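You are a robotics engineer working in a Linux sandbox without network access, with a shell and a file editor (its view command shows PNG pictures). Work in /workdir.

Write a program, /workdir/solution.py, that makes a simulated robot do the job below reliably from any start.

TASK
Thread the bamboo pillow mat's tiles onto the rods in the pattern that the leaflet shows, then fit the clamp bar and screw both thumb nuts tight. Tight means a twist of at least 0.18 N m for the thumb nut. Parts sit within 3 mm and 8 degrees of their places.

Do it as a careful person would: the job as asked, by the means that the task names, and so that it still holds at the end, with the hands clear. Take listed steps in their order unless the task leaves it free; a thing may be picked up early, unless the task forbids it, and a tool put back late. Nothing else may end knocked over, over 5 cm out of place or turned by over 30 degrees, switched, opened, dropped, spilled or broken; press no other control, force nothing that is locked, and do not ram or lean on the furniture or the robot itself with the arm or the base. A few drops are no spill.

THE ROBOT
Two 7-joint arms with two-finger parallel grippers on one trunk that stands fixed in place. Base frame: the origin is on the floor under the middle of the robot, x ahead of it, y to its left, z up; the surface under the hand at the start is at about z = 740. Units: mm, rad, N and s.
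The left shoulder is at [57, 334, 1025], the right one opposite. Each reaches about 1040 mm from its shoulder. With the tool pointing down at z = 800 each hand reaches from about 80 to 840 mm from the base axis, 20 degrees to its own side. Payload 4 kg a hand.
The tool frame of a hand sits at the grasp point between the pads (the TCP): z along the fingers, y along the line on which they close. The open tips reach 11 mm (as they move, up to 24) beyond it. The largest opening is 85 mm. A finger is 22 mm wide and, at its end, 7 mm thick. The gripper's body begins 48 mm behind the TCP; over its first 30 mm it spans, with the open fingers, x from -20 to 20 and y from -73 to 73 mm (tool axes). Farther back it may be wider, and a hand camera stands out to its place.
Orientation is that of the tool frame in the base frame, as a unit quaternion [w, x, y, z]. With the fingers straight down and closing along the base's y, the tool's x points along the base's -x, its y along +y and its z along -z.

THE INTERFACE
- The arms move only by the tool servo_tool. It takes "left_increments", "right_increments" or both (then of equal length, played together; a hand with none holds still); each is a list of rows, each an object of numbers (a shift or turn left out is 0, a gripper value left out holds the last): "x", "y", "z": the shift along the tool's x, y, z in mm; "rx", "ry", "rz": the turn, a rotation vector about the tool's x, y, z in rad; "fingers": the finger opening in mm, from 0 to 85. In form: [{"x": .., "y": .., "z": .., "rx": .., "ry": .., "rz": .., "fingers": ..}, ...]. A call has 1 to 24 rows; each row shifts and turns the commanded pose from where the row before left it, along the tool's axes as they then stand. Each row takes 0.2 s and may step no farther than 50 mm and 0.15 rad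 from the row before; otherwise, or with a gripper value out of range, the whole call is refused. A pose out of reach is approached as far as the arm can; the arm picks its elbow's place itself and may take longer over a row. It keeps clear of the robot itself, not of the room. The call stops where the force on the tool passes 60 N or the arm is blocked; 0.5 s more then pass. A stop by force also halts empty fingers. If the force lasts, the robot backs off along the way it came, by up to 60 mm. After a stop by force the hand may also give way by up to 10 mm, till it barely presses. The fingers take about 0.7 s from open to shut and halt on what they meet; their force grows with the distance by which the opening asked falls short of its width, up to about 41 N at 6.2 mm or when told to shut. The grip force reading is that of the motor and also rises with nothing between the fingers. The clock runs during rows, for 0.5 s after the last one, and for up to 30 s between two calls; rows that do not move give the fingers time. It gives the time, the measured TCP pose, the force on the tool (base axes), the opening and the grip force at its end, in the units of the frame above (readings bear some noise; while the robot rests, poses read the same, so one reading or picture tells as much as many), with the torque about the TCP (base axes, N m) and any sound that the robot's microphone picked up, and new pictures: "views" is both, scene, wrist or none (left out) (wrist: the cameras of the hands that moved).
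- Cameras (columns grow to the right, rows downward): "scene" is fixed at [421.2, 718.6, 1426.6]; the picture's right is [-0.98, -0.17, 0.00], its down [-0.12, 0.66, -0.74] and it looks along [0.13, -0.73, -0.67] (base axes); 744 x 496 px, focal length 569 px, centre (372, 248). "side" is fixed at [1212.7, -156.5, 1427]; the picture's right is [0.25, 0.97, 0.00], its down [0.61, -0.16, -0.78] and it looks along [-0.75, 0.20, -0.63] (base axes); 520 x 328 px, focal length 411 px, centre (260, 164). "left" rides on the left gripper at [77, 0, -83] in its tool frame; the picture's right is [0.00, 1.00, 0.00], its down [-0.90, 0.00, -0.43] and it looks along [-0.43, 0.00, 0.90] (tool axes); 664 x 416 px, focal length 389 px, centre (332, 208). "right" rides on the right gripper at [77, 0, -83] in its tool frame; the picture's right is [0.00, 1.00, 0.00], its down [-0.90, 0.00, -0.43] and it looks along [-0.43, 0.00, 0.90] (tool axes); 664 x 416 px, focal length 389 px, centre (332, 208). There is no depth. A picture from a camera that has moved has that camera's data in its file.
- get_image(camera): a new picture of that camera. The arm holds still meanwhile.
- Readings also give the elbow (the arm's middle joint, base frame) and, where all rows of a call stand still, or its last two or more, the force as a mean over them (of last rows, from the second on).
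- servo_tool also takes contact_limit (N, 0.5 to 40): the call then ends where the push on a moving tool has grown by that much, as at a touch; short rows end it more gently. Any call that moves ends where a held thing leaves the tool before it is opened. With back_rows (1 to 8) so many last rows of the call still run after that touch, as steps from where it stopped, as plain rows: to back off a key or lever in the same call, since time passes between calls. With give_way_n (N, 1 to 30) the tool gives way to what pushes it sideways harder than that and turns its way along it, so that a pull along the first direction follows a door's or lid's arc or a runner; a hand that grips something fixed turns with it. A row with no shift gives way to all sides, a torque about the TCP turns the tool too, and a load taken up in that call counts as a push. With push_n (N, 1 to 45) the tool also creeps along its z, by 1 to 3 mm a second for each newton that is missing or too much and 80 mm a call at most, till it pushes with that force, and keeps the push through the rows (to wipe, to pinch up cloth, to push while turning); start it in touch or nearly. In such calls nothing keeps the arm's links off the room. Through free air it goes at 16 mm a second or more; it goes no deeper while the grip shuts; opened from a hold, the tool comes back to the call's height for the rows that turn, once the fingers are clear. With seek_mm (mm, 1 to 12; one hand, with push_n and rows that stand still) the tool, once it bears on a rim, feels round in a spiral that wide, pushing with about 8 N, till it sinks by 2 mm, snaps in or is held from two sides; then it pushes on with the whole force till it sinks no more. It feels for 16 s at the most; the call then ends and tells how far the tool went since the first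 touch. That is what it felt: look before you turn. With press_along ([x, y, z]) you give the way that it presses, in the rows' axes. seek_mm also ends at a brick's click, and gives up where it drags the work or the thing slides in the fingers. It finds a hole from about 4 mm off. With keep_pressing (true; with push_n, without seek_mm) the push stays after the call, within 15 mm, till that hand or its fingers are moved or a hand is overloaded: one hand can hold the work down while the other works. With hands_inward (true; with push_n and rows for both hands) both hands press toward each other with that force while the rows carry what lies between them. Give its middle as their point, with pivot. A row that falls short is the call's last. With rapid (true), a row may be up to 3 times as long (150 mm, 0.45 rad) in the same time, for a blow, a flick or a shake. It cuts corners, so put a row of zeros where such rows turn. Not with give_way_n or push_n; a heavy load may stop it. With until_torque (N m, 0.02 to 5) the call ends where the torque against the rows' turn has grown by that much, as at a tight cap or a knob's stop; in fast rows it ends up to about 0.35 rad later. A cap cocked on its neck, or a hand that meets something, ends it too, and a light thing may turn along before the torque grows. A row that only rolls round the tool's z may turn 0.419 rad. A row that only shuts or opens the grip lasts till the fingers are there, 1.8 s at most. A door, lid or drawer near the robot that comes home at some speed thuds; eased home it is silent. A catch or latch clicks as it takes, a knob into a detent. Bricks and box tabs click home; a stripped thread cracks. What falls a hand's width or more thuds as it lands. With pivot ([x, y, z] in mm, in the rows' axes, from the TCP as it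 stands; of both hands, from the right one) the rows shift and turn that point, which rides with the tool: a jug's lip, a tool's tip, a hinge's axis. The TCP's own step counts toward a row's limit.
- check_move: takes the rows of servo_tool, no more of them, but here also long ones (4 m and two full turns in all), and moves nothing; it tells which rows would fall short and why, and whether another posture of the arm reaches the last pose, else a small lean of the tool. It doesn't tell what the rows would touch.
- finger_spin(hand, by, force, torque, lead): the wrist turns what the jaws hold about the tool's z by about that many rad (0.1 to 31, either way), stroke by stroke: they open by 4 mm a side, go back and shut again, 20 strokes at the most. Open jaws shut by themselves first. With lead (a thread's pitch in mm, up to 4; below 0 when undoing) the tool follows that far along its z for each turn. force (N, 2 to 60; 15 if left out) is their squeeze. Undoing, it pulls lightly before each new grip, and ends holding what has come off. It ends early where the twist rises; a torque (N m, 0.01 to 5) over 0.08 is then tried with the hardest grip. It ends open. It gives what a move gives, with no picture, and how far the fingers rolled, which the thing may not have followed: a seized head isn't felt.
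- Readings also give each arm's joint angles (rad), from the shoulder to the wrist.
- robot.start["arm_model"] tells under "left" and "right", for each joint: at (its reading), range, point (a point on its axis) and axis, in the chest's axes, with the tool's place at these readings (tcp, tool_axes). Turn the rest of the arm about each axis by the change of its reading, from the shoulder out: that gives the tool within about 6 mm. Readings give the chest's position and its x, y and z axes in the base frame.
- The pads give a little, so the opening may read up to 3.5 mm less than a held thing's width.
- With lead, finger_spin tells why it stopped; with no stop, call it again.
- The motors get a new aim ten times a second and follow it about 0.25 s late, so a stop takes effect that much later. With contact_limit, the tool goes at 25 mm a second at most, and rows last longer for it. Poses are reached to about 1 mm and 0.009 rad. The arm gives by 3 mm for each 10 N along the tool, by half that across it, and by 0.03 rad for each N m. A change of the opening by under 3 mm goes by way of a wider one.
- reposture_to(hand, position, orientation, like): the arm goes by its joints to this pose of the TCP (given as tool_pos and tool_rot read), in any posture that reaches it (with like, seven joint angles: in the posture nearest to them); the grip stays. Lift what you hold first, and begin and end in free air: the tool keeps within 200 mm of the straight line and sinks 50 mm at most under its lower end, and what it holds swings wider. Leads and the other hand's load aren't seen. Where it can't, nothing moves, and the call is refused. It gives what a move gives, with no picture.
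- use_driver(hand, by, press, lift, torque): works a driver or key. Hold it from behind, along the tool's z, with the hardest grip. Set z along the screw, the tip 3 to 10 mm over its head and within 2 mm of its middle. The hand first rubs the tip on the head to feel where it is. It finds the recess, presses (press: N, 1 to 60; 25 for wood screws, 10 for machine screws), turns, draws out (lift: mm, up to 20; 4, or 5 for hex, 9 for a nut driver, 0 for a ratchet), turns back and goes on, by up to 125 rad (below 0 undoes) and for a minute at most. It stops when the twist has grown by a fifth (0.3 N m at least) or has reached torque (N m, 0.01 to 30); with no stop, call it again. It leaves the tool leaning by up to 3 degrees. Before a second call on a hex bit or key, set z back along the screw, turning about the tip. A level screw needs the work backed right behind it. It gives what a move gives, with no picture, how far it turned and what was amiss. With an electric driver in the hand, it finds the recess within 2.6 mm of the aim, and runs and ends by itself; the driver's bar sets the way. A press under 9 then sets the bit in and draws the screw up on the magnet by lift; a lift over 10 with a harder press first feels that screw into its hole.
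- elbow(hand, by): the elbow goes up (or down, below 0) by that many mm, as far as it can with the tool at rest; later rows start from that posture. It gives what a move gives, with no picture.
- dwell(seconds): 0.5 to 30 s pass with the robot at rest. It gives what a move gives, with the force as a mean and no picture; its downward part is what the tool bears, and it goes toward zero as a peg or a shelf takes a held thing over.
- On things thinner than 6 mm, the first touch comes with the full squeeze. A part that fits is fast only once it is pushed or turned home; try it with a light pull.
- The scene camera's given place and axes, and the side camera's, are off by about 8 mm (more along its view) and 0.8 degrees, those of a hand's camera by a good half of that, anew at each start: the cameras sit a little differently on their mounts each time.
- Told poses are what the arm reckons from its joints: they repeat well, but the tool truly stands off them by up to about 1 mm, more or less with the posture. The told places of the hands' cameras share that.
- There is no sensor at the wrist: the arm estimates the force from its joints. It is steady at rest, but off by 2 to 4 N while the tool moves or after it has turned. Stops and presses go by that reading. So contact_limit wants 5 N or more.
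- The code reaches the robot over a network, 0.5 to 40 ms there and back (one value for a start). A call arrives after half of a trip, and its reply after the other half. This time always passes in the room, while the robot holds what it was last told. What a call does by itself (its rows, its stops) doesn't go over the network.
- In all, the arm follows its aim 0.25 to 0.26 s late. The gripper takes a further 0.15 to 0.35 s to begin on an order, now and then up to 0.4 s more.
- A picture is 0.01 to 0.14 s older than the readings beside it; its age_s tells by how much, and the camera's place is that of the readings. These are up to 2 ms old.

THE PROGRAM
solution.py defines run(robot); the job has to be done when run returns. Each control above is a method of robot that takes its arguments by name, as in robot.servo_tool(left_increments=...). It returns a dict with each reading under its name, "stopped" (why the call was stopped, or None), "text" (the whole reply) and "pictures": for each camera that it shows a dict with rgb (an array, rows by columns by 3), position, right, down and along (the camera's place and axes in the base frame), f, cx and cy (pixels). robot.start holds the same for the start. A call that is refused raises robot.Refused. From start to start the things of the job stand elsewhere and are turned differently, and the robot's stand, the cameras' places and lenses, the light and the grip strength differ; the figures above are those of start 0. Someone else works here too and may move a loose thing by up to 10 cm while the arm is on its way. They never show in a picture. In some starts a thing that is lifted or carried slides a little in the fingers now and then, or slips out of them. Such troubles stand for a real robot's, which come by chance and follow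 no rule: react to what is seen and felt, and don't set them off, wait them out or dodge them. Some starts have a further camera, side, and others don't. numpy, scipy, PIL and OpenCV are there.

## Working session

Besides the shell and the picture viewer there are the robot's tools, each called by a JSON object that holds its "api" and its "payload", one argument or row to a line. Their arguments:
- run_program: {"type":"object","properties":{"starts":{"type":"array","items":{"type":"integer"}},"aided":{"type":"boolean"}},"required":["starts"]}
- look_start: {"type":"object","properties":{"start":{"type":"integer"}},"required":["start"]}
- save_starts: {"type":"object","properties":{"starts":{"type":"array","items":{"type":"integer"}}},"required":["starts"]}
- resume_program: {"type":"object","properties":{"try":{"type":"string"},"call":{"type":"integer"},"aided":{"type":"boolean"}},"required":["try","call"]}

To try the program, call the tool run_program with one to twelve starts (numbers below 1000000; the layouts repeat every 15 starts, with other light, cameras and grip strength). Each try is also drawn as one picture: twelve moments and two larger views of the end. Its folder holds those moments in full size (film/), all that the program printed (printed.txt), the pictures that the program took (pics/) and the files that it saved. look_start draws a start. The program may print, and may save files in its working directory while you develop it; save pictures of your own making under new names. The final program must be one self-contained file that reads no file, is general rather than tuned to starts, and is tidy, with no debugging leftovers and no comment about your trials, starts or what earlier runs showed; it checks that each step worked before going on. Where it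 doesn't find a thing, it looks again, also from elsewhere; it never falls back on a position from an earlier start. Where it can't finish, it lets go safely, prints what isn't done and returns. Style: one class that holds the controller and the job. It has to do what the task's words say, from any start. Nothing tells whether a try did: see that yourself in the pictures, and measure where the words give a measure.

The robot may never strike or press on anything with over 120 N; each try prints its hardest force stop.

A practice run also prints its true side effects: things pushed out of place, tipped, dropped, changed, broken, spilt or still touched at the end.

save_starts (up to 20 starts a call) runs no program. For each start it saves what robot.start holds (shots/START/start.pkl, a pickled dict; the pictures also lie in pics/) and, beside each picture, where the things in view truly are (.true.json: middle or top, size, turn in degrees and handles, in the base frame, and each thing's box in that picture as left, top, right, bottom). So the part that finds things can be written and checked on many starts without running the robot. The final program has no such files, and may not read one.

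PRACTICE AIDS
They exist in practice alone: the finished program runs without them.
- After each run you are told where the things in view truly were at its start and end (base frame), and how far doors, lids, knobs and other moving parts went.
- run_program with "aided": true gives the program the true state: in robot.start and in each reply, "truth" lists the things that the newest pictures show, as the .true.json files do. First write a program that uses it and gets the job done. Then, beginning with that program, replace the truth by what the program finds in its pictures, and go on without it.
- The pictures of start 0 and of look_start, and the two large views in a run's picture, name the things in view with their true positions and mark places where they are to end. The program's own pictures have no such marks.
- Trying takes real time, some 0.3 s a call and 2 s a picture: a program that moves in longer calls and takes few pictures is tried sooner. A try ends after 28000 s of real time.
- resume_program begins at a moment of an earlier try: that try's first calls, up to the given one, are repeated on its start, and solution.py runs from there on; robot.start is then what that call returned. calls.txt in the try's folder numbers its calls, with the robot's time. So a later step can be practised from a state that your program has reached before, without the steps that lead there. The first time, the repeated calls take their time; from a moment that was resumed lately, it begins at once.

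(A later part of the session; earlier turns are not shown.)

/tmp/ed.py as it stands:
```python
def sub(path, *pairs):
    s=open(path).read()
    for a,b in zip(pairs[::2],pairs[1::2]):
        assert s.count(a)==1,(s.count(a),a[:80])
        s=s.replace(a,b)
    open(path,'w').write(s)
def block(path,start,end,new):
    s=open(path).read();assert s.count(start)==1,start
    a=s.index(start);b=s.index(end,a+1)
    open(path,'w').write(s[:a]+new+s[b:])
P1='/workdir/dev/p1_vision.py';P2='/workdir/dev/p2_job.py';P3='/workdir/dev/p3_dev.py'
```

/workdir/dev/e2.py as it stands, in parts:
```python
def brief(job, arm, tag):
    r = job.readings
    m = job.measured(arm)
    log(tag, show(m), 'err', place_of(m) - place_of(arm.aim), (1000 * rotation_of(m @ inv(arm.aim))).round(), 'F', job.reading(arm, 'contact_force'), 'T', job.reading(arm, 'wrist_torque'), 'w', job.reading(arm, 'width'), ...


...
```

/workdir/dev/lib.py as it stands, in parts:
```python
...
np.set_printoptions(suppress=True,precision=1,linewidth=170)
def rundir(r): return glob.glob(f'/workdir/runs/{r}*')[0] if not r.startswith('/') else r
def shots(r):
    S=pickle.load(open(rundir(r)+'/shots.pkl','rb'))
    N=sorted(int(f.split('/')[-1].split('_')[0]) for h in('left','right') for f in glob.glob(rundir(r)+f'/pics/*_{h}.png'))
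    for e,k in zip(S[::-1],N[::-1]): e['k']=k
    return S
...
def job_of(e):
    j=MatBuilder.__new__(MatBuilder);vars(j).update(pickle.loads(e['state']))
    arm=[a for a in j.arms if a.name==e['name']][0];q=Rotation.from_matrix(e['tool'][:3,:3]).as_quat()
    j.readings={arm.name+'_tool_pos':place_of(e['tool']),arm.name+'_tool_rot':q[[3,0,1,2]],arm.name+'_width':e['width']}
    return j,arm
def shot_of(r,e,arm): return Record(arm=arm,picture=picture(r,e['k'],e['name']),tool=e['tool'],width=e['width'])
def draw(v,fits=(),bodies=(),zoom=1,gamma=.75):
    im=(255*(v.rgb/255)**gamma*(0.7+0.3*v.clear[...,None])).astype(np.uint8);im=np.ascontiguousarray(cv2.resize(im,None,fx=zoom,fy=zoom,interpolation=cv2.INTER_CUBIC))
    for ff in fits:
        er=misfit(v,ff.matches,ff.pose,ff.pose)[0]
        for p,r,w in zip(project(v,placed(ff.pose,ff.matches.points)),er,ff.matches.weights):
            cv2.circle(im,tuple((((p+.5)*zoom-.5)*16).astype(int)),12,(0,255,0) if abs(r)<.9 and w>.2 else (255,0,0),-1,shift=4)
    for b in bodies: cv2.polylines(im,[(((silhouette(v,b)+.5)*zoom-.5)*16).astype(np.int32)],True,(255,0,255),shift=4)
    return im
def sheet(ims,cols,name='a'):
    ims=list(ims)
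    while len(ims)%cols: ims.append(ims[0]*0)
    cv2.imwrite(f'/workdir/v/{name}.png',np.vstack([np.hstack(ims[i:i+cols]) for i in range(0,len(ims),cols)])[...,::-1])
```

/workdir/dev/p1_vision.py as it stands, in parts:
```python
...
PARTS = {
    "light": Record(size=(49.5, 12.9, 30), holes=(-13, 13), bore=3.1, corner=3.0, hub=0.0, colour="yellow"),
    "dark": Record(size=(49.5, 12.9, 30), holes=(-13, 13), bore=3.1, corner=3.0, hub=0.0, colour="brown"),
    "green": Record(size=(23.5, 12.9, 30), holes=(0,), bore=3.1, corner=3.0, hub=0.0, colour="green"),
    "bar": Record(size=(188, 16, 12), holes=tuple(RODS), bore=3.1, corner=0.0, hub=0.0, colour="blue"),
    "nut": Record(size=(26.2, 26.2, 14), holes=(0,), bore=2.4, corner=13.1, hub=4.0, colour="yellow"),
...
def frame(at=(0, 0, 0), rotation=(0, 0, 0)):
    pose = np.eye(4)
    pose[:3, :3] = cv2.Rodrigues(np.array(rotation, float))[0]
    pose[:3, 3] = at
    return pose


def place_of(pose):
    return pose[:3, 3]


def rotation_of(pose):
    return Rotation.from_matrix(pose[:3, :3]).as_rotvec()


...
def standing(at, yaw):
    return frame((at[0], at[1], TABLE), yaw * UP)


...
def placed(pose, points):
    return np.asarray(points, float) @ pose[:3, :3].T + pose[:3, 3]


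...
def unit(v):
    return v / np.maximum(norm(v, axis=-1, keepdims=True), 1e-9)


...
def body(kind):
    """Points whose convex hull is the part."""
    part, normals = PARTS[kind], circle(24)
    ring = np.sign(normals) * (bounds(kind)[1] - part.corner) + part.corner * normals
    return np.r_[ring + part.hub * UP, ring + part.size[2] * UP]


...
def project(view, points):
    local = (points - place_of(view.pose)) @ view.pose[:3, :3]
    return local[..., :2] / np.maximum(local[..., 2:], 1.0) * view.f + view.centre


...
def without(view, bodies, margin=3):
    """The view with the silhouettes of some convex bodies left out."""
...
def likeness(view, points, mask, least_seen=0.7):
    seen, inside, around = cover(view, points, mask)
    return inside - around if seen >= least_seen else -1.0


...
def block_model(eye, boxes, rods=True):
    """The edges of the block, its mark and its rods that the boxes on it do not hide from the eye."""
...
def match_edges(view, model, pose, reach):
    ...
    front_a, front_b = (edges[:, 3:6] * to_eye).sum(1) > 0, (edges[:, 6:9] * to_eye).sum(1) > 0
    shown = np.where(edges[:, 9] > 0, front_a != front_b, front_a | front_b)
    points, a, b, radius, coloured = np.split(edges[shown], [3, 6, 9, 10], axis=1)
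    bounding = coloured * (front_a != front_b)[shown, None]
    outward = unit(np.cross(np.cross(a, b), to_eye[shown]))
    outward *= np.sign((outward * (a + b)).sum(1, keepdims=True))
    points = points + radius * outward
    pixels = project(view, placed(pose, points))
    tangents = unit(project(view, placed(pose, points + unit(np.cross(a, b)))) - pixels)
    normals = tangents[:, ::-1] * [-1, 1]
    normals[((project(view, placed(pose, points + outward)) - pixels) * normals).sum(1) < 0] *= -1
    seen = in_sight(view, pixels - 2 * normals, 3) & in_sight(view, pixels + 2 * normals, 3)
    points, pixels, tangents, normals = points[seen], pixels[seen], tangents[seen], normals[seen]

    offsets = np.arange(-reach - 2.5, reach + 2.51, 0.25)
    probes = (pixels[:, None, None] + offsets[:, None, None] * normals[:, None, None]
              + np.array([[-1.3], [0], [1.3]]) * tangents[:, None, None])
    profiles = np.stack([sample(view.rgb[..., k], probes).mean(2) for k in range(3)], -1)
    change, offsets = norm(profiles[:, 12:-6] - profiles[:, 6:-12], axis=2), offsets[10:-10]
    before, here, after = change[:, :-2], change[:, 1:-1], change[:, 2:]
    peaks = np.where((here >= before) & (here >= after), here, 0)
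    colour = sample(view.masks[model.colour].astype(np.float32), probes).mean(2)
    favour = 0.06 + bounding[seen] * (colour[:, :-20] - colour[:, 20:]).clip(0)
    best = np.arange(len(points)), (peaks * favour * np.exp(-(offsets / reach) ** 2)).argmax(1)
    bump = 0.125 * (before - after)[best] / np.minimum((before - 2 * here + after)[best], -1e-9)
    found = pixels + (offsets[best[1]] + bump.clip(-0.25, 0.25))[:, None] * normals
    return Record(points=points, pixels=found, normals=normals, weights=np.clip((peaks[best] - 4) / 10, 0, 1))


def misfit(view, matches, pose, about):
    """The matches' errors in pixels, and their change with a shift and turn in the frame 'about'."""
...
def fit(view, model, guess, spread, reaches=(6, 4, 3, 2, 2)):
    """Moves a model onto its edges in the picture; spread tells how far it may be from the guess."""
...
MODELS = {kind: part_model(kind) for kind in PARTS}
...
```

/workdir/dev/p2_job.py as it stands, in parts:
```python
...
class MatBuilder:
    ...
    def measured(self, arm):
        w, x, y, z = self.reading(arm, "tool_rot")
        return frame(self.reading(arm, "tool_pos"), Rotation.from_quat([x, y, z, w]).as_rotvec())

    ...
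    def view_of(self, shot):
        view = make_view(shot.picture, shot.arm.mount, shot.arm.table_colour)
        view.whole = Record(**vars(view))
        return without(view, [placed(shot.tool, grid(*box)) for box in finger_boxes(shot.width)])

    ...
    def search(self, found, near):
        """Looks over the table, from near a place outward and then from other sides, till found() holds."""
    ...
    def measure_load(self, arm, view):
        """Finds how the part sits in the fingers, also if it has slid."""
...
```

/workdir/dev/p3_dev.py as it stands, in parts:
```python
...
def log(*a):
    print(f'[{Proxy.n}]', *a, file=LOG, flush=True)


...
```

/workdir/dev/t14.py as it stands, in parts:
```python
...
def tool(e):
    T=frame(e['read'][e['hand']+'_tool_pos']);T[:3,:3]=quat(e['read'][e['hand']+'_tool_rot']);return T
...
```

View /workdir/v/a.png

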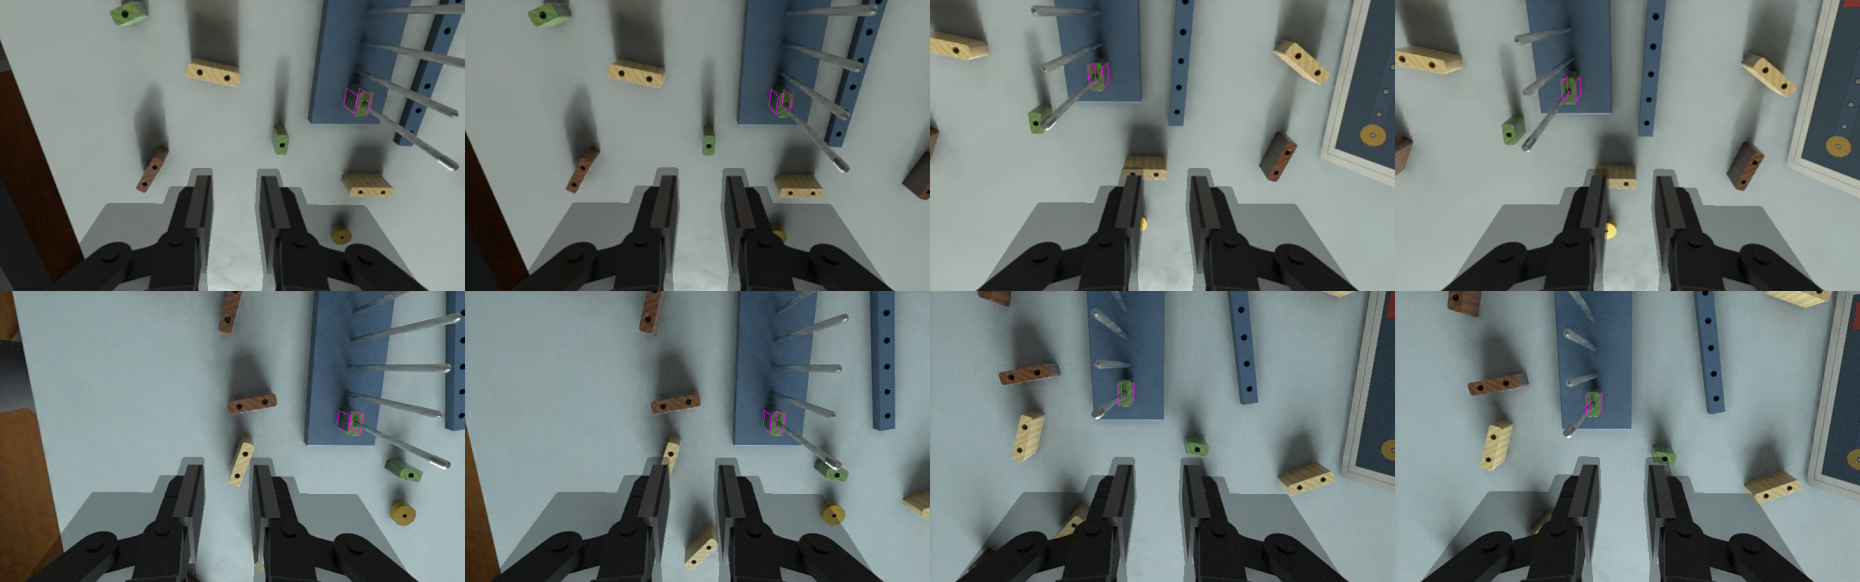

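```bash
cd /workdir; cat > /tmp/t2.py <<'E'
exec(open('/workdir/dev/lib.py').read())
ims=[]
R='013_start107'
for e in [e for e in shots(R) if e['tag']=='line_up'][:6]:
    j,a=job_of(e);v=j.view_of(shot_of(R,e,a));j.measure_load(a,v)
    lp=j.measured(a)@a.load.held
    f0=fit(v.whole,MODELS['green'],lp,(.1,.1,.1,.001,.001,.001),(2,))
    v=without(v,[placed(lp,body('green'))])
    f=fit(v,block_model(placed(inv(a.block),place_of(v.pose)),[]),a.block,(1.2, 1.5, 0.7, 0.004, 0.002, 0.01))
    d=inv(standing((512.7,-64.9),np.radians(-4.8)))@f.pose
    print(e['n'],round(f.score,2),place_of(d),1000*rotation_of(d),placed(d,(78,0,160)),'load',place_of(inv(standing((512.7,-64.9),np.radians(-4.8)))@lp))
    ims.append(draw(v,[f,f0],zoom=2)[:660,430:900])
sheet(ims[1:5],4)
E
python3 /tmp/t2.py;  cut -c1-200 runs/013_start107/log.txt | grep -v "^\[[0-9]*\] parts" | awk 'NR>=30' | grep -v STOPPED | grep -v "block True" | head -70
```

```text
45 0.59 [ 0.7  0.  -2. ] [-0.4  0.8 -5.7] [ 78.8  -0.4 158. ] load [ 77.7   0.1 180.5]
49 0.6 [ 0.8 -0.1 -1.8] [-1.1  0.7 -7.3] [ 78.9  -0.5 158.1] load [ 78.4   0.8 180.4]
52 0.71 [ 0.7 -0.2 -1.7] [ -3.    0.7 -12.1] [ 78.8  -0.6 158.3] load [ 79.1  -1.  180.6]
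55 0.65 [ 0.5  0.1 -1.7] [ -1.5   0.9 -13.1] [ 78.6  -0.7 158.3] load [ 78.7  -0.7 180.6]
58 0.55 [ 0.5  0.  -1.4] [ -2.1   1.2 -12.4] [ 78.6  -0.6 158.5] load [ 73.4  -0.4 172.5]
62 0.6 [ 0.7 -0.5 -0.4] [-0.8  0.6  3. ] [ 78.8  -0.1 159.6] load [ 79.1   0.  180.6]
[64]    touch <572.5 -70.5 939.0 y-5.2> goal <572.9 -70.8 857.2 y-5.2> F [0.0, -1.5, 1.3] w 12.9
[65]    touch <572.5 -70.3 932.8 y-5.3> goal <572.5 -70.5 857.2 y-5.2> F [0.2, -0.6, -0.2] w 12.9
[67]   load True score 0.65 0.69 moved [-0.1 -0.3 -2.7] [-1.  0. -2.] y 0.6 w 12.9
[69]    touch <574.1 -69.6 940.0 y-5.1> goal <574.4 -69.4 859.9 y-5.2> F [-2.0, -1.5, 0.6] w 12.9
[70]    touch <574.0 -69.5 939.9 y-5.5> goal <574.1 -69.6 859.9 y-5.1> F [-1.9, -0.1, -0.7] w 12.9
[72]   load True score 0.71 0.71 moved [ 0.3 -0.3  3.1] [-2.  1. -0.] y 0.9 w 12.9
[74]    touch <573.2 -71.5 939.7 y-4.3> goal <573.2 -71.6 853.8 y-4.6> F [-0.7, 0.7, -2.0] w 12.9
[75]    touch <572.6 -72.0 939.1 y-4.5> goal <573.2 -71.5 853.8 y-4.3> F [-2.5, -0.6, 2.2] w 12.9
[77]   load True score 0.69 0.69 moved [-0.1  0.1  1. ] [-2. -4. -0.] y 0.8 w 12.9
[79]    touch <576.0 -69.9 940.9 y-5.0> goal <576.3 -70.1 855.9 y-5.0> F [-1.3, -0.2, 0.9] w 12.9
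[80]    touch <576.1 -70.0 940.8 y-5.0> goal <576.0 -69.9 855.9 y-5.0> F [0.0, 1.8, 1.4] w 12.9
[82]   load True score 0.71 0.71 moved [-0.1 -0.2  1. ] [-3. 13.  2.] y 0.9 w 12.9
[84]    touch <572.3 -69.7 932.9 y-5.0> goal <571.7 -70.2 854.7 y-5.1> F [-0.2, -1.1, 1.5] w 12.9
[85]    touch <572.2 -69.8 932.7 y-5.5> goal <572.3 -69.7 854.7 y-5.0> F [2.1, -0.3, 2.0] w 12.9
[85]   thread R green:tile 4 of row 1 -> False 
[88]   load True score 0.68 0.68 moved [-0.1  1.1 -1.3] [-4. -1.  4.] y -0.1 w 12.9
[91]   set_down R {part={kind=green pose=<482.2 -169.4 740.0 y90.0> misses=0} tool=<482.2 -186.8 784.7 y89.2> width=12.90} -> None 
[91]   search f [ 482.5 -186.6  785.3] -> True 
[91]   plan -> {part={kind=green pose=<614.4 -179.4 740.6 y136.6> score=1.82 misses=0} tool=<614.3 -179.3 780.6 y-43.4> tilt=0 width=12.90 arm=R spot=None cost=0.09} 
[99]   load True score 0.56 0.68 moved [ 5.4  0.2 -7.9] [   1. -461.    1.] y 0.2 w 13.3
[99]   block False 0.5 282 moved [0. 0. 0.] <513.5 -65.2 740.0 y-4.4>
[101]   find_block R -> None 
[103]   load True score 0.71 0.71 moved [0.3 0.2 0.9] [ 1. -4.  0.] y 0.4 w 12.9
[103]   block False 0.6 161 moved [-0.  0.  0.] <513.0 -65.0 740.0 y-4.8>
[105]    touch <574.2 -70.0 937.8 y-5.0> goal <574.4 -69.6 857.4 y-4.9> F [-2.1, -1.1, 1.0] w 12.9
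[106]    touch <573.7 -69.5 937.4 y-5.1> goal <574.2 -70.0 857.4 y-5.0> F [-0.1, -2.3, 0.9] w 12.9
[108]   load True score 0.70 0.70 moved [-0.  -0.4  0.1] [1. 0. 0.] y -0.0 w 12.9
[110]    touch <574.5 -69.9 938.1 y-4.8> goal <574.7 -70.3 857.3 y-4.8> F [-0.1, -1.5, 3.0] w 12.9
[111]    touch <574.0 -69.8 937.7 y-4.8> goal <574.5 -69.9 857.3 y-4.8> F [-0.6, -1.7, -0.6] w 12.9
[113]   load True score 0.72 0.72 moved [0.  0.2 0.3] [ 1. -2. -0.] y 0.2 w 12.9
[113]   block False 0.55 157 moved [ 0. -0.  0.] <513.4 -65.0 740.0 y-4.8>
[115]   find_block R -> None 
[117]   load True score 0.67 0.70 moved [ 0.3  0.3 -0.5] [ 1.  2. -0.] y 0.4 w 12.9
[117]   block False 0.59 160 moved [0. 0. 0.] <512.4 -64.9 740.0 y-4.8>
[119]    touch <574.8 -69.3 938.3 y-5.1> goal <575.1 -69.6 857.5 y-5.0> F [-1.4, -1.0, 1.5] w 12.9
[120]    touch <574.7 -69.5 938.3 y-5.3> goal <574.8 -69.3 857.5 y-5.1> F [-2.4, 0.3, 0.0] w 12.9
[122]   load True score 0.68 0.68 moved [-0.  -0.1 -0.3] [ 1.  0. -0.] y 0.3 w 12.9
[122]   block False 0.59 157 moved [0. 0. 0.] <512.4 -64.9 740.0 y-4.8>
[124]   find_block R -> None 
[126]   load True score 0.74 0.74 moved [-0.4  0.1  0.5] [1. 0. 0.] y 0.4 w 12.9
[126]   block False 0.57 157 moved [0. 0. 0.] <512.1 -65.1 740.0 y-4.8>
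[128]    touch <573.4 -70.3 931.1 y-4.9> goal <572.5 -70.2 857.3 y-4.9> F [1.8, -2.3, 1.1] w 12.9
[129]    touch <573.3 -70.1 930.7 y-5.1> goal <573.4 -70.3 857.3 y-4.9> F [2.4, -0.4, 1.3] w 12.9
[131]   load True score 0.70 0.70 moved [ 0.3  0.1 -0.2] [ 1.  2. -0.] y 0.5 w 12.9
[131]   block False 0.59 160 moved [0. 0. 0.] <512.1 -65.1 740.0 y-4.8>
[133]   find_block R -> None 
[135]   load True score 0.68 0.68 moved [-0.1  0.   0.6] [ 1. -3.  0.] y 0.5 w 12.9
[135]   block False 0.56 160 moved [0. 0. 0.] <512.4 -65.0 740.0 y-4.7>
[137]    touch <574.2 -69.8 938.0 y-5.2> goal <574.6 -69.6 857.0 y-5.0> F [0.1, -0.2, 1.2] w 12.9
[138]    touch <573.9 -69.8 937.8 y-5.2> goal <574.2 -69.8 857.0 y-5.2> F [-0.6, 0.6, 1.5] w 12.9
[140]   load True score 0.73 0.73 moved [ 0.2 -0.  -0.1] [ 1. -3.  0.] y 0.5 w 12.9
[142]    touch <574.4 -70.8 938.1 y-4.7> goal <574.7 -71.1 857.0 y-5.0> F [-1.5, -1.3, -1.2] w 12.9
[143]    touch <574.0 -70.9 937.6 y-4.6> goal <574.4 -70.8 857.0 y-4.7> F [-0.6, -0.4, 2.4] w 12.9
[145]   load True score 0.67 0.68 moved [ 0.2 -0.3 -1.1] [ 1. 11. -0.] y 0.2 w 12.9
[145]   block False 0.53 159 moved [ 0. -0.  0.] <513.3 -65.2 740.0 y-4.8>
[147]   find_block R -> None 
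[149]   load True score 0.68 0.68 moved [-0.4  0.3  0.2] [ 1. -5.  1.] y 0.5 w 12.9
[151]    touch <578.0 -69.6 939.5 y-4.8> goal <578.0 -70.5 858.0 y-4.6> F [0.1, -1.4, -0.2] w 12.9
[152]    touch <577.9 -69.8 939.5 y-4.8> goal <578.0 -69.6 858.0 y-4.8> F [-1.1, -0.1, -0.1] w 12.9
[154]   load True score 0.64 0.67 moved [ 0.  -0.1 -0.5] [ 1.  2. -1.] y 0.4 w 12.9
[154]   block False 0.56 159 moved [0. 0. 0.] <513.4 -65.4 740.0 y-4.1>
[156]   find_block R -> None 
[158]   load True score 0.68 0.68 moved [ 0.2 -0.2  0.6] [ 1. -0.  1.] y 0.2 w 12.9
[158]   block False 0.58 162 moved [-0.  0.  0.] <512.3 -64.9 740.0 y-4.7>
[160]    touch <573.5 -70.1 931.3 y-5.0> goal <572.7 -70.1 857.9 y-5.1> F [0.0, -1.8, 1.7] w 12.9
[161]    touch <573.7 -69.9 930.8 y-5.7> goal <573.5 -70.1 857.9 y-5.0> F [0.3, 0.1, 0.8] w 12.9
[161]   thread R green:tile 4 of row 1 -> False 
[165]   load True score 0.67 0.69 moved [-1.  -0.6 -1.1] [ 0. -6.  1.] y -0.4 w 12.9
[168]   set_down R {part={kind=green pose=<553.3 -169.4 740.0 y0.0> misses=0} tool=<569.2 -168.8 784.9 y179.5> width=12.90} -> None 
[168]   search f [ 571.2 -167.8  785.8] -> True 
```

View /workdir/v/a.png

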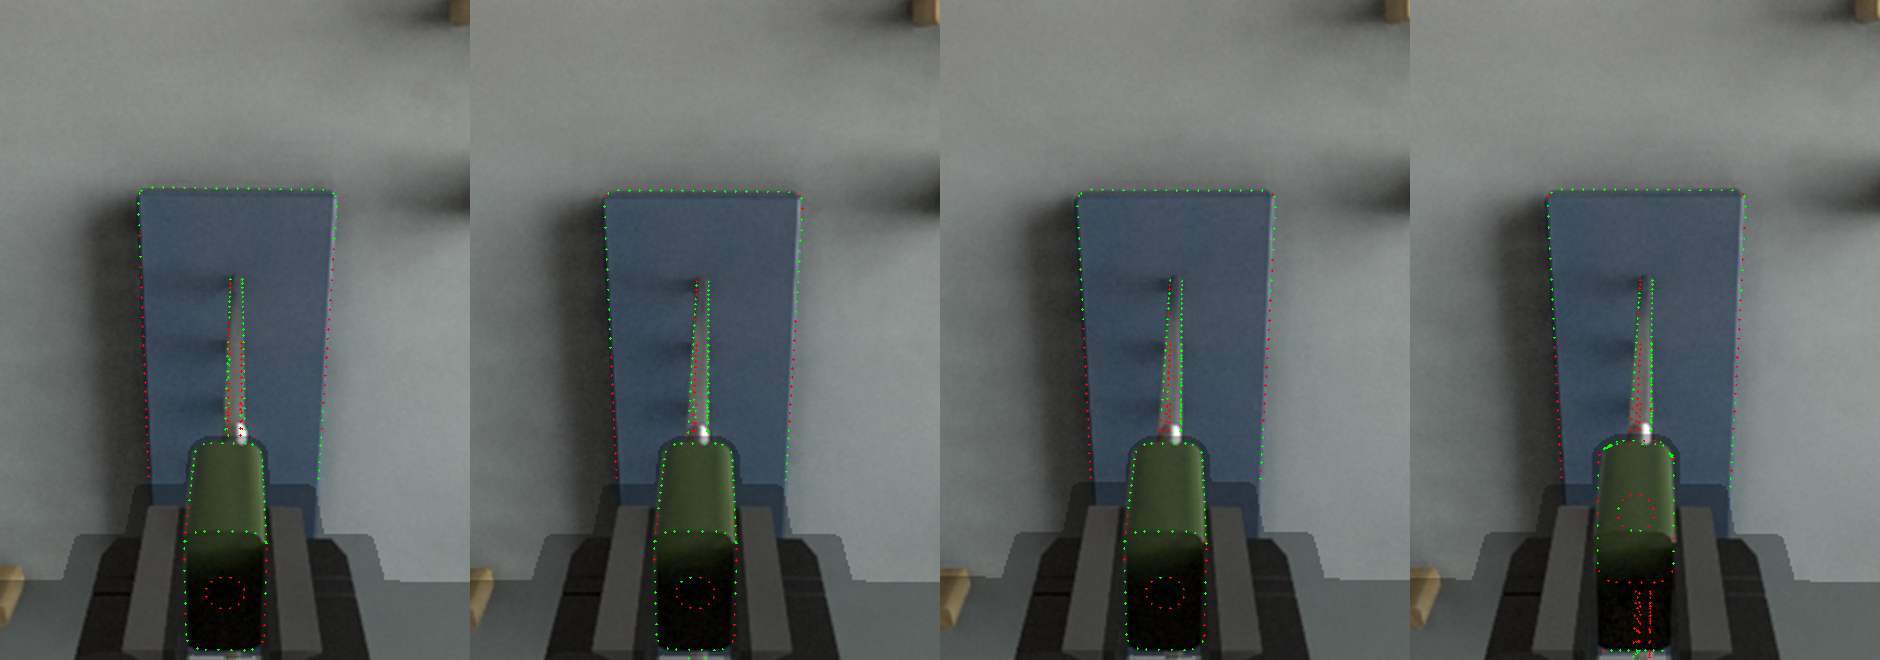

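```bash
cd /workdir; cat > dev/brief.py <<'E'
import sys,re,glob
for d in sorted(glob.glob(f'/workdir/runs/{sys.argv[1]}*')):
    out=[];cur=''
    for l in open(d+'/log.txt'):
        l=l.rstrip();n=l.split(']')[0][1:]
        if '== install' in l:
            out.append(cur);m=re.search(r'install (\w+):(.*) t ',l);cur=f"[{n}]{m[1][0]}"
        elif ' plan ->' in l:
            m=re.search(r'tilt=(\S+) width=\S+ .*?arm=(\w)',l);cur+=(f" {m[2]}{m[1] if m[1]!='0' else ''}"+('' if 'spot=None' in l else '+relay')) if m else ' NOPLAN'
        elif ' load ' in l:
            m=re.search(r'load (\w+) score (\S+) (\S+) moved \[(.*?)\] \[(.*?)\]',l);v=list(map(float,m[4].split()));r=list(map(float,m[5].split()))
            if m[1]!='True' or max(map(abs,v))>1.5 or max(map(abs,r))>40: cur+=f" LOAD({m[1][0]} {m[2]} {m[3]} {v} {r[1]})"
        elif 'block False' in l: cur+=' b'+l.split()[3]
        elif ' touch ' in l: cur+=' T'+re.search(r'<\S+ \S+ (\d+)',l)[1]
        elif ' off ' in l: cur+=' off' if 'False' in l else ' o'
        elif 'STOPPED' in l:
            if 'changed by' not in l: cur+=' STOP('+l.split('): ')[-1][:24]+')'
        elif ' NUT ' in l: cur+=' n'+(re.search(r'(\S+)\s*\] ',l.split('NUT')[1])[1][1:] if 'None' not in l else '?')
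        elif 'nut height' in l: cur+=' h'+l.split()[-1]
        elif re.search(r'\]   (\w+) .*-> ',l):
            m=re.search(r'\]   (\w+) .*-> (\S+)',l)
            if m[1]!='longest_stroke' and not (m[1]=='search' and m[2]=='True' and 0): cur+=f' {m[1]}:{m[2][:5]}'
            else: cur+=' stroke:'+' '.join(re.findall(r'(?:arm|tilt|angle)=(\S+)',l))
        elif 'END' in l: out.append(cur);cur='END '+l.split('END')[1][-60:]
        elif 'Error' in l or 'File' in l: cur+='\n'+l
        elif 'calib' in l: cur=l.split('calib')[1]
    print('##',d.split('/')[-1],' | '.join(out+[cur]))
E
python3 dev/brief.py 013_start6;python3 dev/brief.py 013_start11 | head -1; python3 dev/brief.py 013_start104
```

```text
## 013_start6  14 llrrrrrllll [ 1.3  5.8 -7. ][  4.4 -17.3   9.2] [-3.1  5.7  7.5][4.9 5.7 5.8] search:True | [43]g L | [56]l L0.35 | [69]d L0.20 | [82]l L | [95]g L0.35 LOAD(T 0.88 0.88 [0.3, 0.1, 2.6] 2.0) | [112]d L0.35 | [124]d L0.20 | [136]l L | [148]g L | [161]l R+relay set_down:None search:True L0.35 o | [188]d L0.20 | [201]l R+relay LOAD(T 0.73 0.73 [-1.8, -0.1, -0.7] 8.0) set_down:None search:True L o | [228]g L0.35 LOAD(T 0.86 0.86 [-0.1, 0.4, 2.0] 9.0) | [240]l L0.20+relay T777 set_down:None search:True L0.20 | [266]l NOPLAN NOPLAN NOPLAN NOPLAN NOPLAN NOPLAN NOPLAN NOPLAN NOPLAN NOPLAN NOPLAN NOPLAN NOPLAN NOPLAN NOPLAN NOPLAN NOPLAN NOPLAN NOPLAN NOPLAN NOPLAN NOPLAN NOPLAN NOPLAN NOPLAN NOPLAN NOPLAN NOPLAN NOPLAN NOPLAN NOPLAN NOPLAN NOPLAN NOPLAN NOPLAN NOPLAN NOPLAN NOPLAN NOPLAN NOPLAN NOPLAN NOPLAN NOPLAN NOPLAN NOPLAN NOPLAN NOPLAN NOPLAN NOPLAN NOPLAN NOPLAN NOPLAN NOPLAN NOPLAN NOPLAN NOPLAN NOPLAN NOPLAN NOPLAN NOPLAN NOPLAN NOPLAN NOPLAN NOPLAN NOPLAN NOPLAN NOPLAN NOPLAN NOPLAN NOPLAN NOPLAN NOPLAN NOPLAN NOPLAN NOPLAN NOPLAN NOPLAN search:None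 | END ow 4', 'tile 4 of row 4', 'the clamp bar'] t 970.8 real 1255
## 013_start11  14 lrrrrrllll [-1.6 -4.   0.1][-2.8 -0.7 -2.4] [ 2.3  3.6 -2.9][9.3 4.1 6. ] search:True | [32]g L T939 T940 T939 | [53]l L | [66]d L | [78]l L T927 | [94]g L LOAD(T 0.59 0.63 [3.8, -0.8, -6.6] -489.0) T936 T935 T936 T936 T935 T929 LOAD(T 0.58 0.62 [0.2, 0.1, 1.7] -1.0) T937 T937 T936 T936 T936 T936 T929 T929 T937 T937 thread:False LOAD(T 0.50 0.53 [0.1, 0.9, -4.5] -14.0) set_down:None search:True L | [163]d L | [176]d R | [189]l R T942 T941 | [208]g R LOAD(T 0.62 0.62 [-2.4, 0.5, -3.3] -10.0) T940 T940 T940 | [226]l R T858 o | [239]d R0.20 | [251]l L T870 | [266]g L LOAD(T 0.58 0.61 [-5.3, 0.9, -7.1] 486.0) T936 T936 T936 T936 T929 T929 T936 T936 T936 T936 T936 T936 LOAD(T 0.57 0.64 [-3.3, 0.3, -4.2] 125.0) LOAD(T 0.61 0.64 [2.7, 0.1, 4.6] -124.0) LOAD(T 0.53 0.54 [0.2, 0.1, -5.1] -10.0) LOAD(T 0.57 0.59 [-0.1, -0.3, 4.2] 11.0) T929 T929 T937 T937 thread:False set_down:None search:True L LOAD(T 0.56 0.66 [-7.7, 0.6, -11.3] 480.0) T937 T936 LOAD(T 0.57 0.57 [-0.1, -0.0, 1.6] 11.0) T937 T937 LOAD(T 0.60 0.63 [-0.2, 0.1, -1.6] 0.0) T930 T930 LOAD(T 0.61 0.63 [-0.3, 0.2, -1.8] 7.0) T938 T937 LOAD(T 0.56 0.60 [0.2, 0.2, -1.8] 5.0) T937 T937 LOAD(T 0.64 0.64 [0.2, 0.2, 4.4] -7.0) T936 T936 LOAD(T 0.56 0.66 [-4.4, 0.0, 2.6] 134.0) LOAD(T 0.59 0.61 [4.2, -0.2, -1.1] -127.0) LOAD(T 0.55 0.57 [0.1, -0.1, -2.1] -3.0) T930 T930 LOAD(T 0.60 0.70 [-3.6, 0.3, 0.2] 126.0) LOAD(T 0.56 0.64 [3.6, 0.1, -0.4] -121.0) T938 T938 thread:False LOAD(T 0.66 0.67 [0.4, -0.0, 1.6] 3.0) set_down:None search:True L LOAD(T 0.53 0.66 [-7.7, 0.7, -11.2] 477.0) LOAD(T 0.67 0.67 [-0.5, 0.0, 1.6] 6.0) T937 T936 T936 T936 LOAD(T 0.63 0.64 [0.0, 0.1, 2.2] 8.0) T936 T930 T937 T937 T936 T936 T936 T936 LOAD(T 0.56 0.63 [-3.7, 0.3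, -0.5] 123.0) LOAD(T 0.57 0.61 [3.7, 0.4, -0.9] -117.0) T935 T934 LOAD(T 0.68 0.68 [-0.1, 0.1, 2.9] 2.0) T937 T937 thread:False set_down:None search:True L LOAD(T 0.51 0.63 [-7.3, 0.6, -10.4] 491.0) T936 T936 T937 T936 T936 T935 LOAD(T 0.60 0.60 [-0.4, -0.2, 1.9] 3.0) T937 T937 T936 T936 T937 T936 LOAD(T 0.61 0.61 [0.3, -0.2, 2.0] 13.0) T930 T930 T938 T938 thread:False set_down:None search:True L | [512]l L | [525]l R0.20+relay set_down:None search:True R LOAD(T 0.71 0.71 [1.5, -0.1, 2.0] -15.0) o o | [550]d R0.20+relay set_down:None search:True R | [575]b L T928 | END  [] t 1070.5 real 1540
## 013_start104  14 rrrrrrllll [2.1 2.8 5.1][-11.6  -2.3   0.1] [-3.8 -0.5 -0.3][ 0.7  1.8 -4.6] search:True | [33]g R T872 | [47]l R T942 | [63]d R | [75]l R | [87]g R | [100]d R | [112]d R | [125]l R | [138]g R o T940 T940 | [157]l R | [170]d R-0.20+relay set_down:None search:True R | [195]l R0.20 T856 | [208]g R0.20 | [222]l R0.35 | [235]l R-0.55 | [249]d L0.20+relay LOAD(T 0.93 0.93 [-0.5, -1.7, 1.8] 2.0) set_down:None search:True R | [274]b R0.35 | END  [] t 643.6 real 839
```

```bash
cd /workdir; cat > dev/loads.py <<'E'
exec(open('/workdir/dev/lib.py').read())
def load_cases(runs):
    out=[]
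    for R in runs:
        S=shots(R)
        for p,e in zip(S,S[1:]):
            if p['tag']=='pick' and e['tag'] in('line_up','set_down'):
                j,a=job_of(e)
                if a.load is None: continue
                v=j.view_of(shot_of(R,e,a)).whole
                v=Record(**{**vars(v),'rgb':v.rgb.astype(np.uint8),'masks':{PARTS[a.load.kind].colour:v.masks[PARTS[a.load.kind].colour]}})
                out.append(Record(R=R,n=e['n'],tag=e['tag'],kind=a.load.kind,held=a.load.held,tool=e['tool'],view=v,width=a.load.width))
    return out
if __name__=='__main__':
    C=load_cases(['013_start6','013_start11','013_start104','013_start107','013_start102','013_start114'])
    pickle.dump(C,open('/workdir/dev/loads.pkl','wb'));print(len(C))
E
python3 dev/loads.py; cat > /tmp/t2.py <<'E'
exec(open('/workdir/dev/lib.py').read())
C=pickle.load(open('/workdir/dev/loads.pkl','rb'));ims=[]
for c in C:
    c.view.rgb=c.view.rgb.astype(np.float32)
    across=abs(c.held[1,:3])
    f=fit(c.view,MODELS[c.kind],c.tool@c.held,np.r_[.3+.3*across,.002+.002*across],(5,3,2,2))
    d=inv(c.tool@c.held)@f.pose
    if c.kind=='green' or len(ims)>=0 and c.n%3==0:
        print(c.R[9:],c.n,c.kind,round(f.score,2),place_of(d),round(1000*rotation_of(d)[1]),end=' | ')
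        im=draw(c.view,[f],zoom=2,gamma=.55)[330:800,570:760];ims.append(im)
sheet(ims[:30],10)
E
python3 /tmp/t2.py
```

```text
42
6 51 green 0.85 [0.4 0.1 0.1] 0 | 6 90 light 0.86 [ 0.9 -0.1  0.3] 5 | 6 103 green 0.76 [0.6 0.1 0.4] 5 | 6 156 green 0.72 [ 0.4 -0.1  0.1] 2 | 6 183 light 0.77 [ 0.5 -0.6 -0.3] 1 | 6 210 light 0.71 [-1.  -0.2  0.1] -2 | 6 235 green 0.82 [0.3 0.4 0.4] 6 | 6 261 light 0.8 [ 0.6 -0.6  0.2] -1 | 11 41 green 0.79 [-0.5 -0.1  0.3] -2 | 104 41 green 0.81 [-0.3  0.3 -0. ] -4 | 104 95 green 0.81 [-0.5  0.4  0.3] -4 | 104 120 dark 0.78 [-0.6  0.1  0.5] -2 | 104 147 green 0.83 [ 0.8 -0.1  0.3] 3 | 104 165 light 0.78 [-0.3  0.1 -0.1] 0 | 104 217 green 0.71 [ 0.8 -0.   0.2] 3 | 104 258 dark 0.8 [-0.4 -1.2  0.8] 0 | 107 45 green 0.59 [ 0.3 -0.1 -0. ] 2 | 107 99 green 0.55 [0.2 0.2 0. ] 0 | 107 177 green 0.56 [-0.1 -0.1  0.2] -2 | 102 41 green 0.81 [-0.7 -0.3  0.4] -6 | 114 41 green 0.79 [-0.5 -0.1  0.3] -2 | 
```

View /workdir/v/a.png

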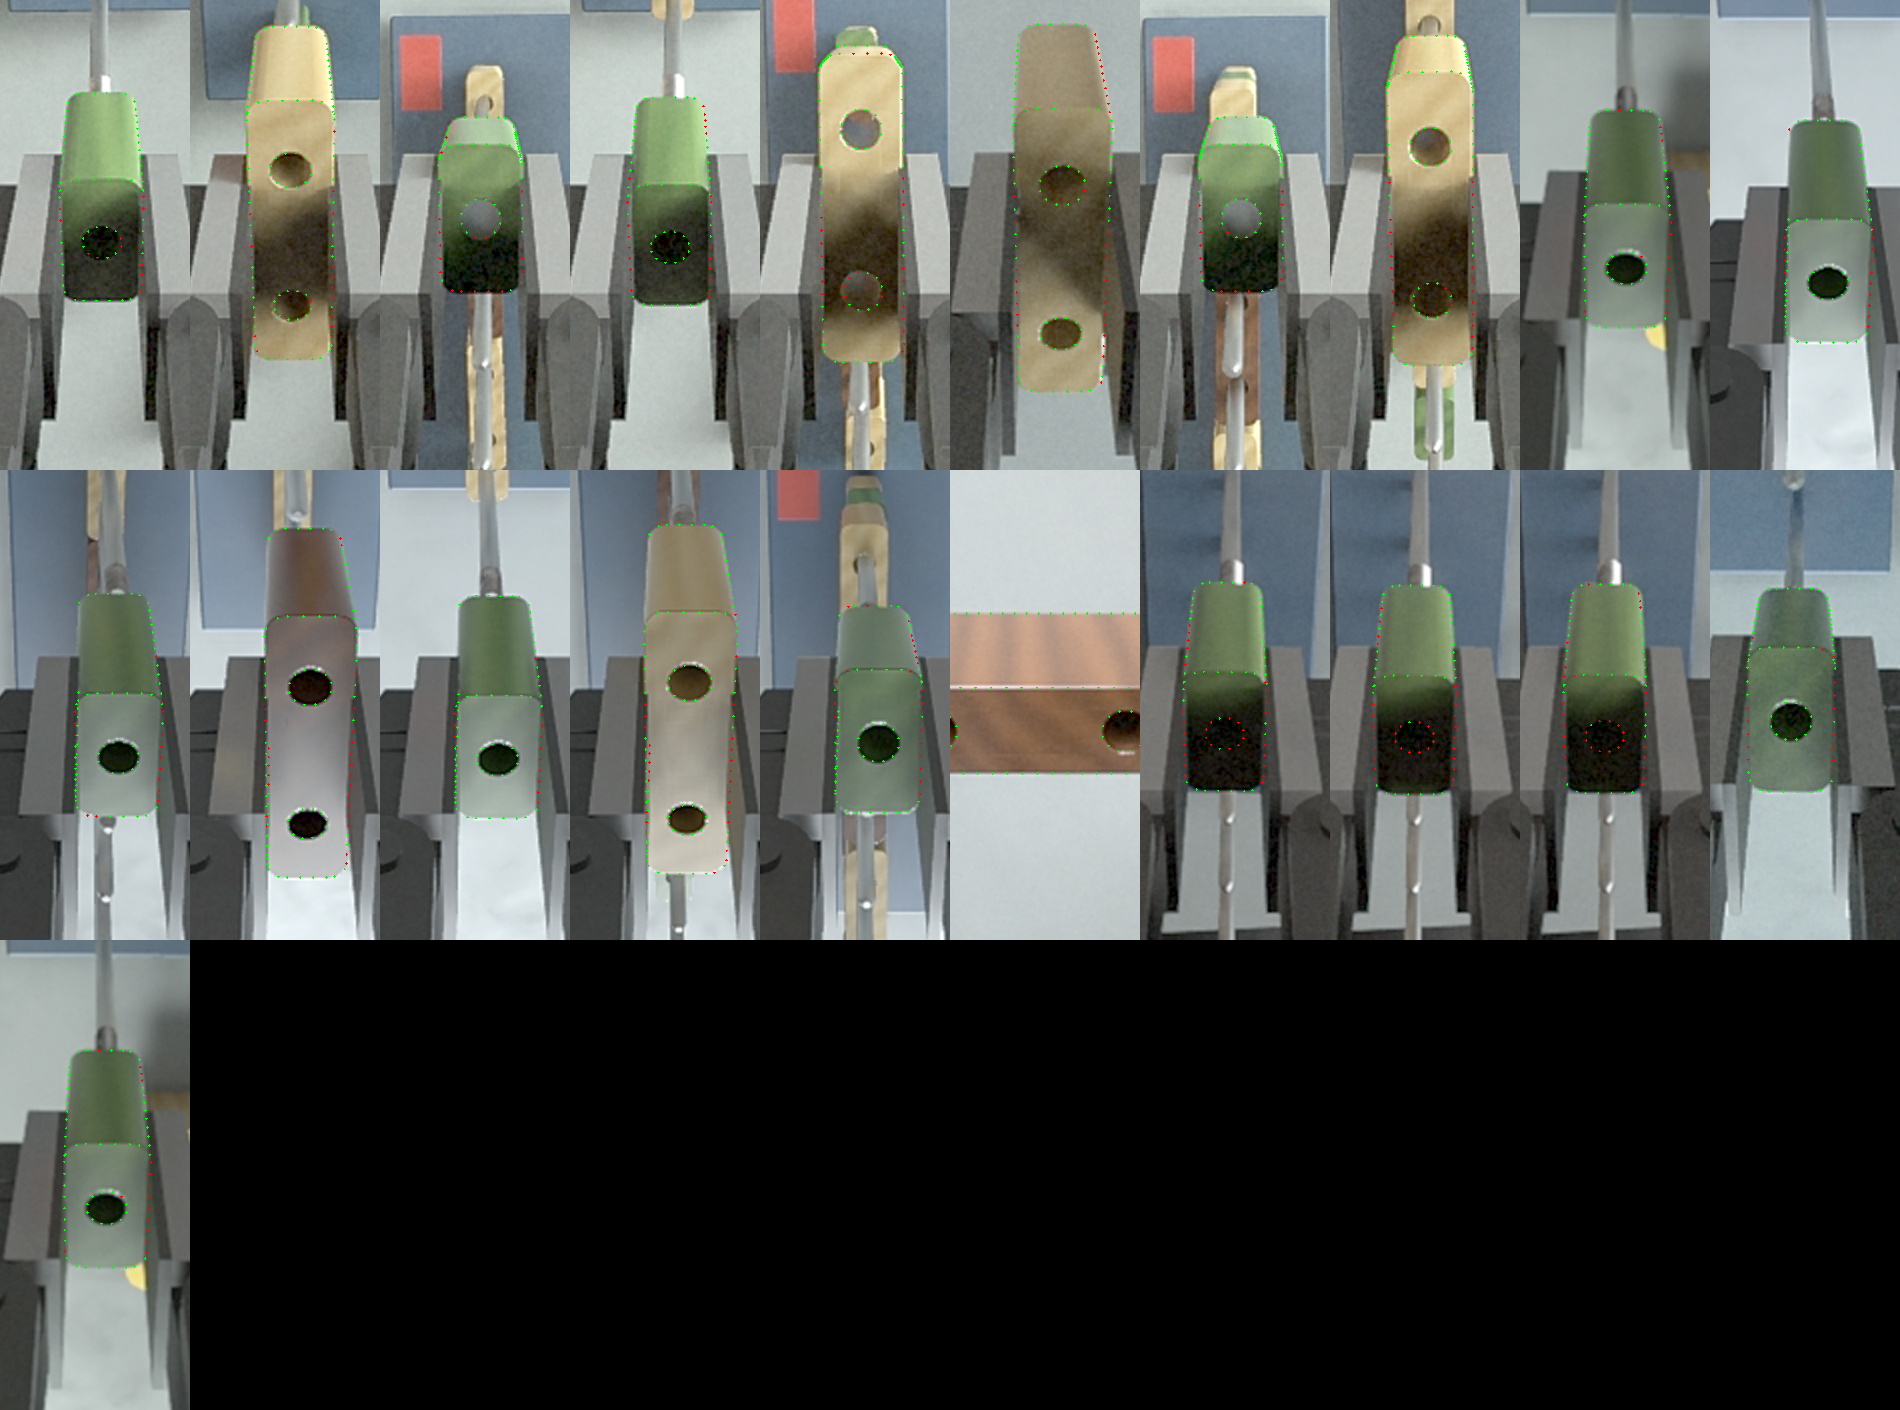

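```bash
cd /workdir; python3 - <<'E'
exec(open('/tmp/ed.py').read())
sub('/workdir/dev/lib.py',"def rundir(r): return glob.glob(f'/workdir/runs/{r}*')[0] if not r.startswith('/') else r","def rundir(r): return sorted(glob.glob(f'/workdir/runs/{r}*'),key=len)[0] if not r.startswith('/') else r")
sub('/workdir/dev/brief.py',"glob.glob(f'/workdir/runs/{sys.argv[1]}*')","glob.glob(f'/workdir/runs/{sys.argv[1]}'+('' if 'start' in sys.argv[1] else '*'))")
sub('/workdir/dev/brief.py',"    print('##',d.split('/')[-1],' | '.join(out+[cur]))","    print('##',d.split('/')[-1],re.sub(r'( \\S+)\\1{2,}',lambda m:m[1]+'*%d'%(len(m[0])//len(m[1])),' | '.join(out+[cur])))")
sub(P1,'''    tangents = unit(project(view, placed(pose, points + unit(np.cross(a, b)))) - pixels)
    normals = tangents[:, ::-1] * [-1, 1]
''','''    tangents = project(view, placed(pose, points + unit(np.cross(a, b)))) - pixels
    lengths, tangents = norm(tangents, axis=1), unit(tangents)
    normals = tangents[:, ::-1] * [-1, 1]
''','weights=np.clip((peaks[best] - 4) / 10, 0, 1))','weights=np.clip((peaks[best] - 4) / 10, 0, 1), lengths=lengths[seen], peaks=peaks[best])')
E
python3 dev/loads.py; cat > /tmp/t2.py <<'E'
exec(open('/workdir/dev/lib.py').read())
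C=pickle.load(open('/workdir/dev/loads.pkl','rb'));out=[]
pad=frame((0,0,17))
def feats(c,f,null):
    er=misfit(c.view,f.matches,f.pose,f.pose)[0];m=f.matches;ag=(abs(er)<.9)&(m.weights>.2)
    d=inv(null)@f.pose
    return [f.score,ag.sum(),(ag*m.lengths*m.weights).sum(),(ag*m.lengths*np.sqrt(m.peaks)).sum(),likeness(c.view,placed(f.pose,body(c.kind)),c.view.masks[PARTS[c.kind].colour],.3),norm(place_of(d)[:2]),abs(place_of(d)[2]),norm(rotation_of(d))]
for c in C:
    c.view.rgb=c.view.rgb.astype(np.float32)
    across=abs(c.held[1,:3]);M=MODELS[c.kind];stiff=np.r_[.3+.3*across,.002+.002*across]
    f=fit(c.view,M,c.tool@c.held,stiff,(5,3,2,2));null=f.pose
    rows=[feats(c,f,null)];rng=np.random.default_rng(1)
    for k in range(24):
        x,z,t=rng.uniform(-6,6)*(k%2),rng.uniform(-10,10),rng.uniform(-.5,.5)*(k%3>0)
        g=c.tool@pad@frame((x,0,z),t*Y)@inv(pad)@c.held
        rows.append(feats(c,fit(c.view,M,g,np.r_[4-2.5*across,.004+.1*across] if k>=8 else stiff,(8,6,4,3,2,2) if k>=8 else (5,3,2,2)),null))
    out.append((c.R,c.n,c.kind,np.array(rows)))
pickle.dump(out,open('/tmp/o.pkl','wb'))
for R,n,kind,r in out:
    bad=r[(r[:,5]>1.5)|(r[:,7]>.06)|(r[:,6]>3)]
    if len(bad): 
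        v=[bad[:,0].max()-r[0,0]]+[bad[:,k].max()/r[0,k] for k in (1,2,3)]+[bad[:,4].max()-r[0,4]]
        if v[0]>-.06 or max(v[1:4])>.92: print(R[9:],n,kind,round(r[0,0],2),np.round(100*np.array(v)).astype(int))
E
time python3 /tmp/t2.py
```

```text
65
6 103 green 0.76 [  4 105 106 101  -1]
6 119 dark 0.73 [-5 93 93 92 -3]
6 156 green 0.72 [  1 102  90  92   4]
6 235 green 0.82 [-6 92 90 90  0]
11 39 green 0.62 [-1 98 87 87  0]
11 102 green 0.5 [  8 115 109 103   2]
11 158 green 0.64 [-5 92 87 89  1]
11 184 dark 0.66 [-5 92 81 81  1]
11 216 green 0.63 [  5 108 109  99   1]
11 246 dark 0.59 [-2 97 79 82  2]
11 273 green 0.58 [  3 104  98  90   0]
11 333 green 0.58 [  3 104  93  89   0]
11 395 green 0.54 [  9 117 108  91   0]
11 453 green 0.59 [  5 109 104 102  -1]
11 507 green 0.63 [-1 98 93 94 -1]
11 545 light 0.68 [  3 105  98 101   1]
11 570 dark 0.65 [-4 93 86 89 -1]
104 41 green 0.81 [-6 92 89 86  8]
104 95 green 0.81 [-9 89 89 92  8]
104 202 light 0.74 [-3 95 96 99  0]
104 217 green 0.71 [  0 100  97  98   1]
104 269 dark 0.76 [-5 93 93 92  6]
107 45 green 0.59 [  8 113 116 109   8]
107 99 green 0.55 [ 13 123 120 111   5]
107 177 green 0.56 [  9 116 116 112   7]
102 41 green 0.81 [-5 94 89 85 -2]
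real	0m34.703s
user	0m34.467s
sys	0m0.171s
```

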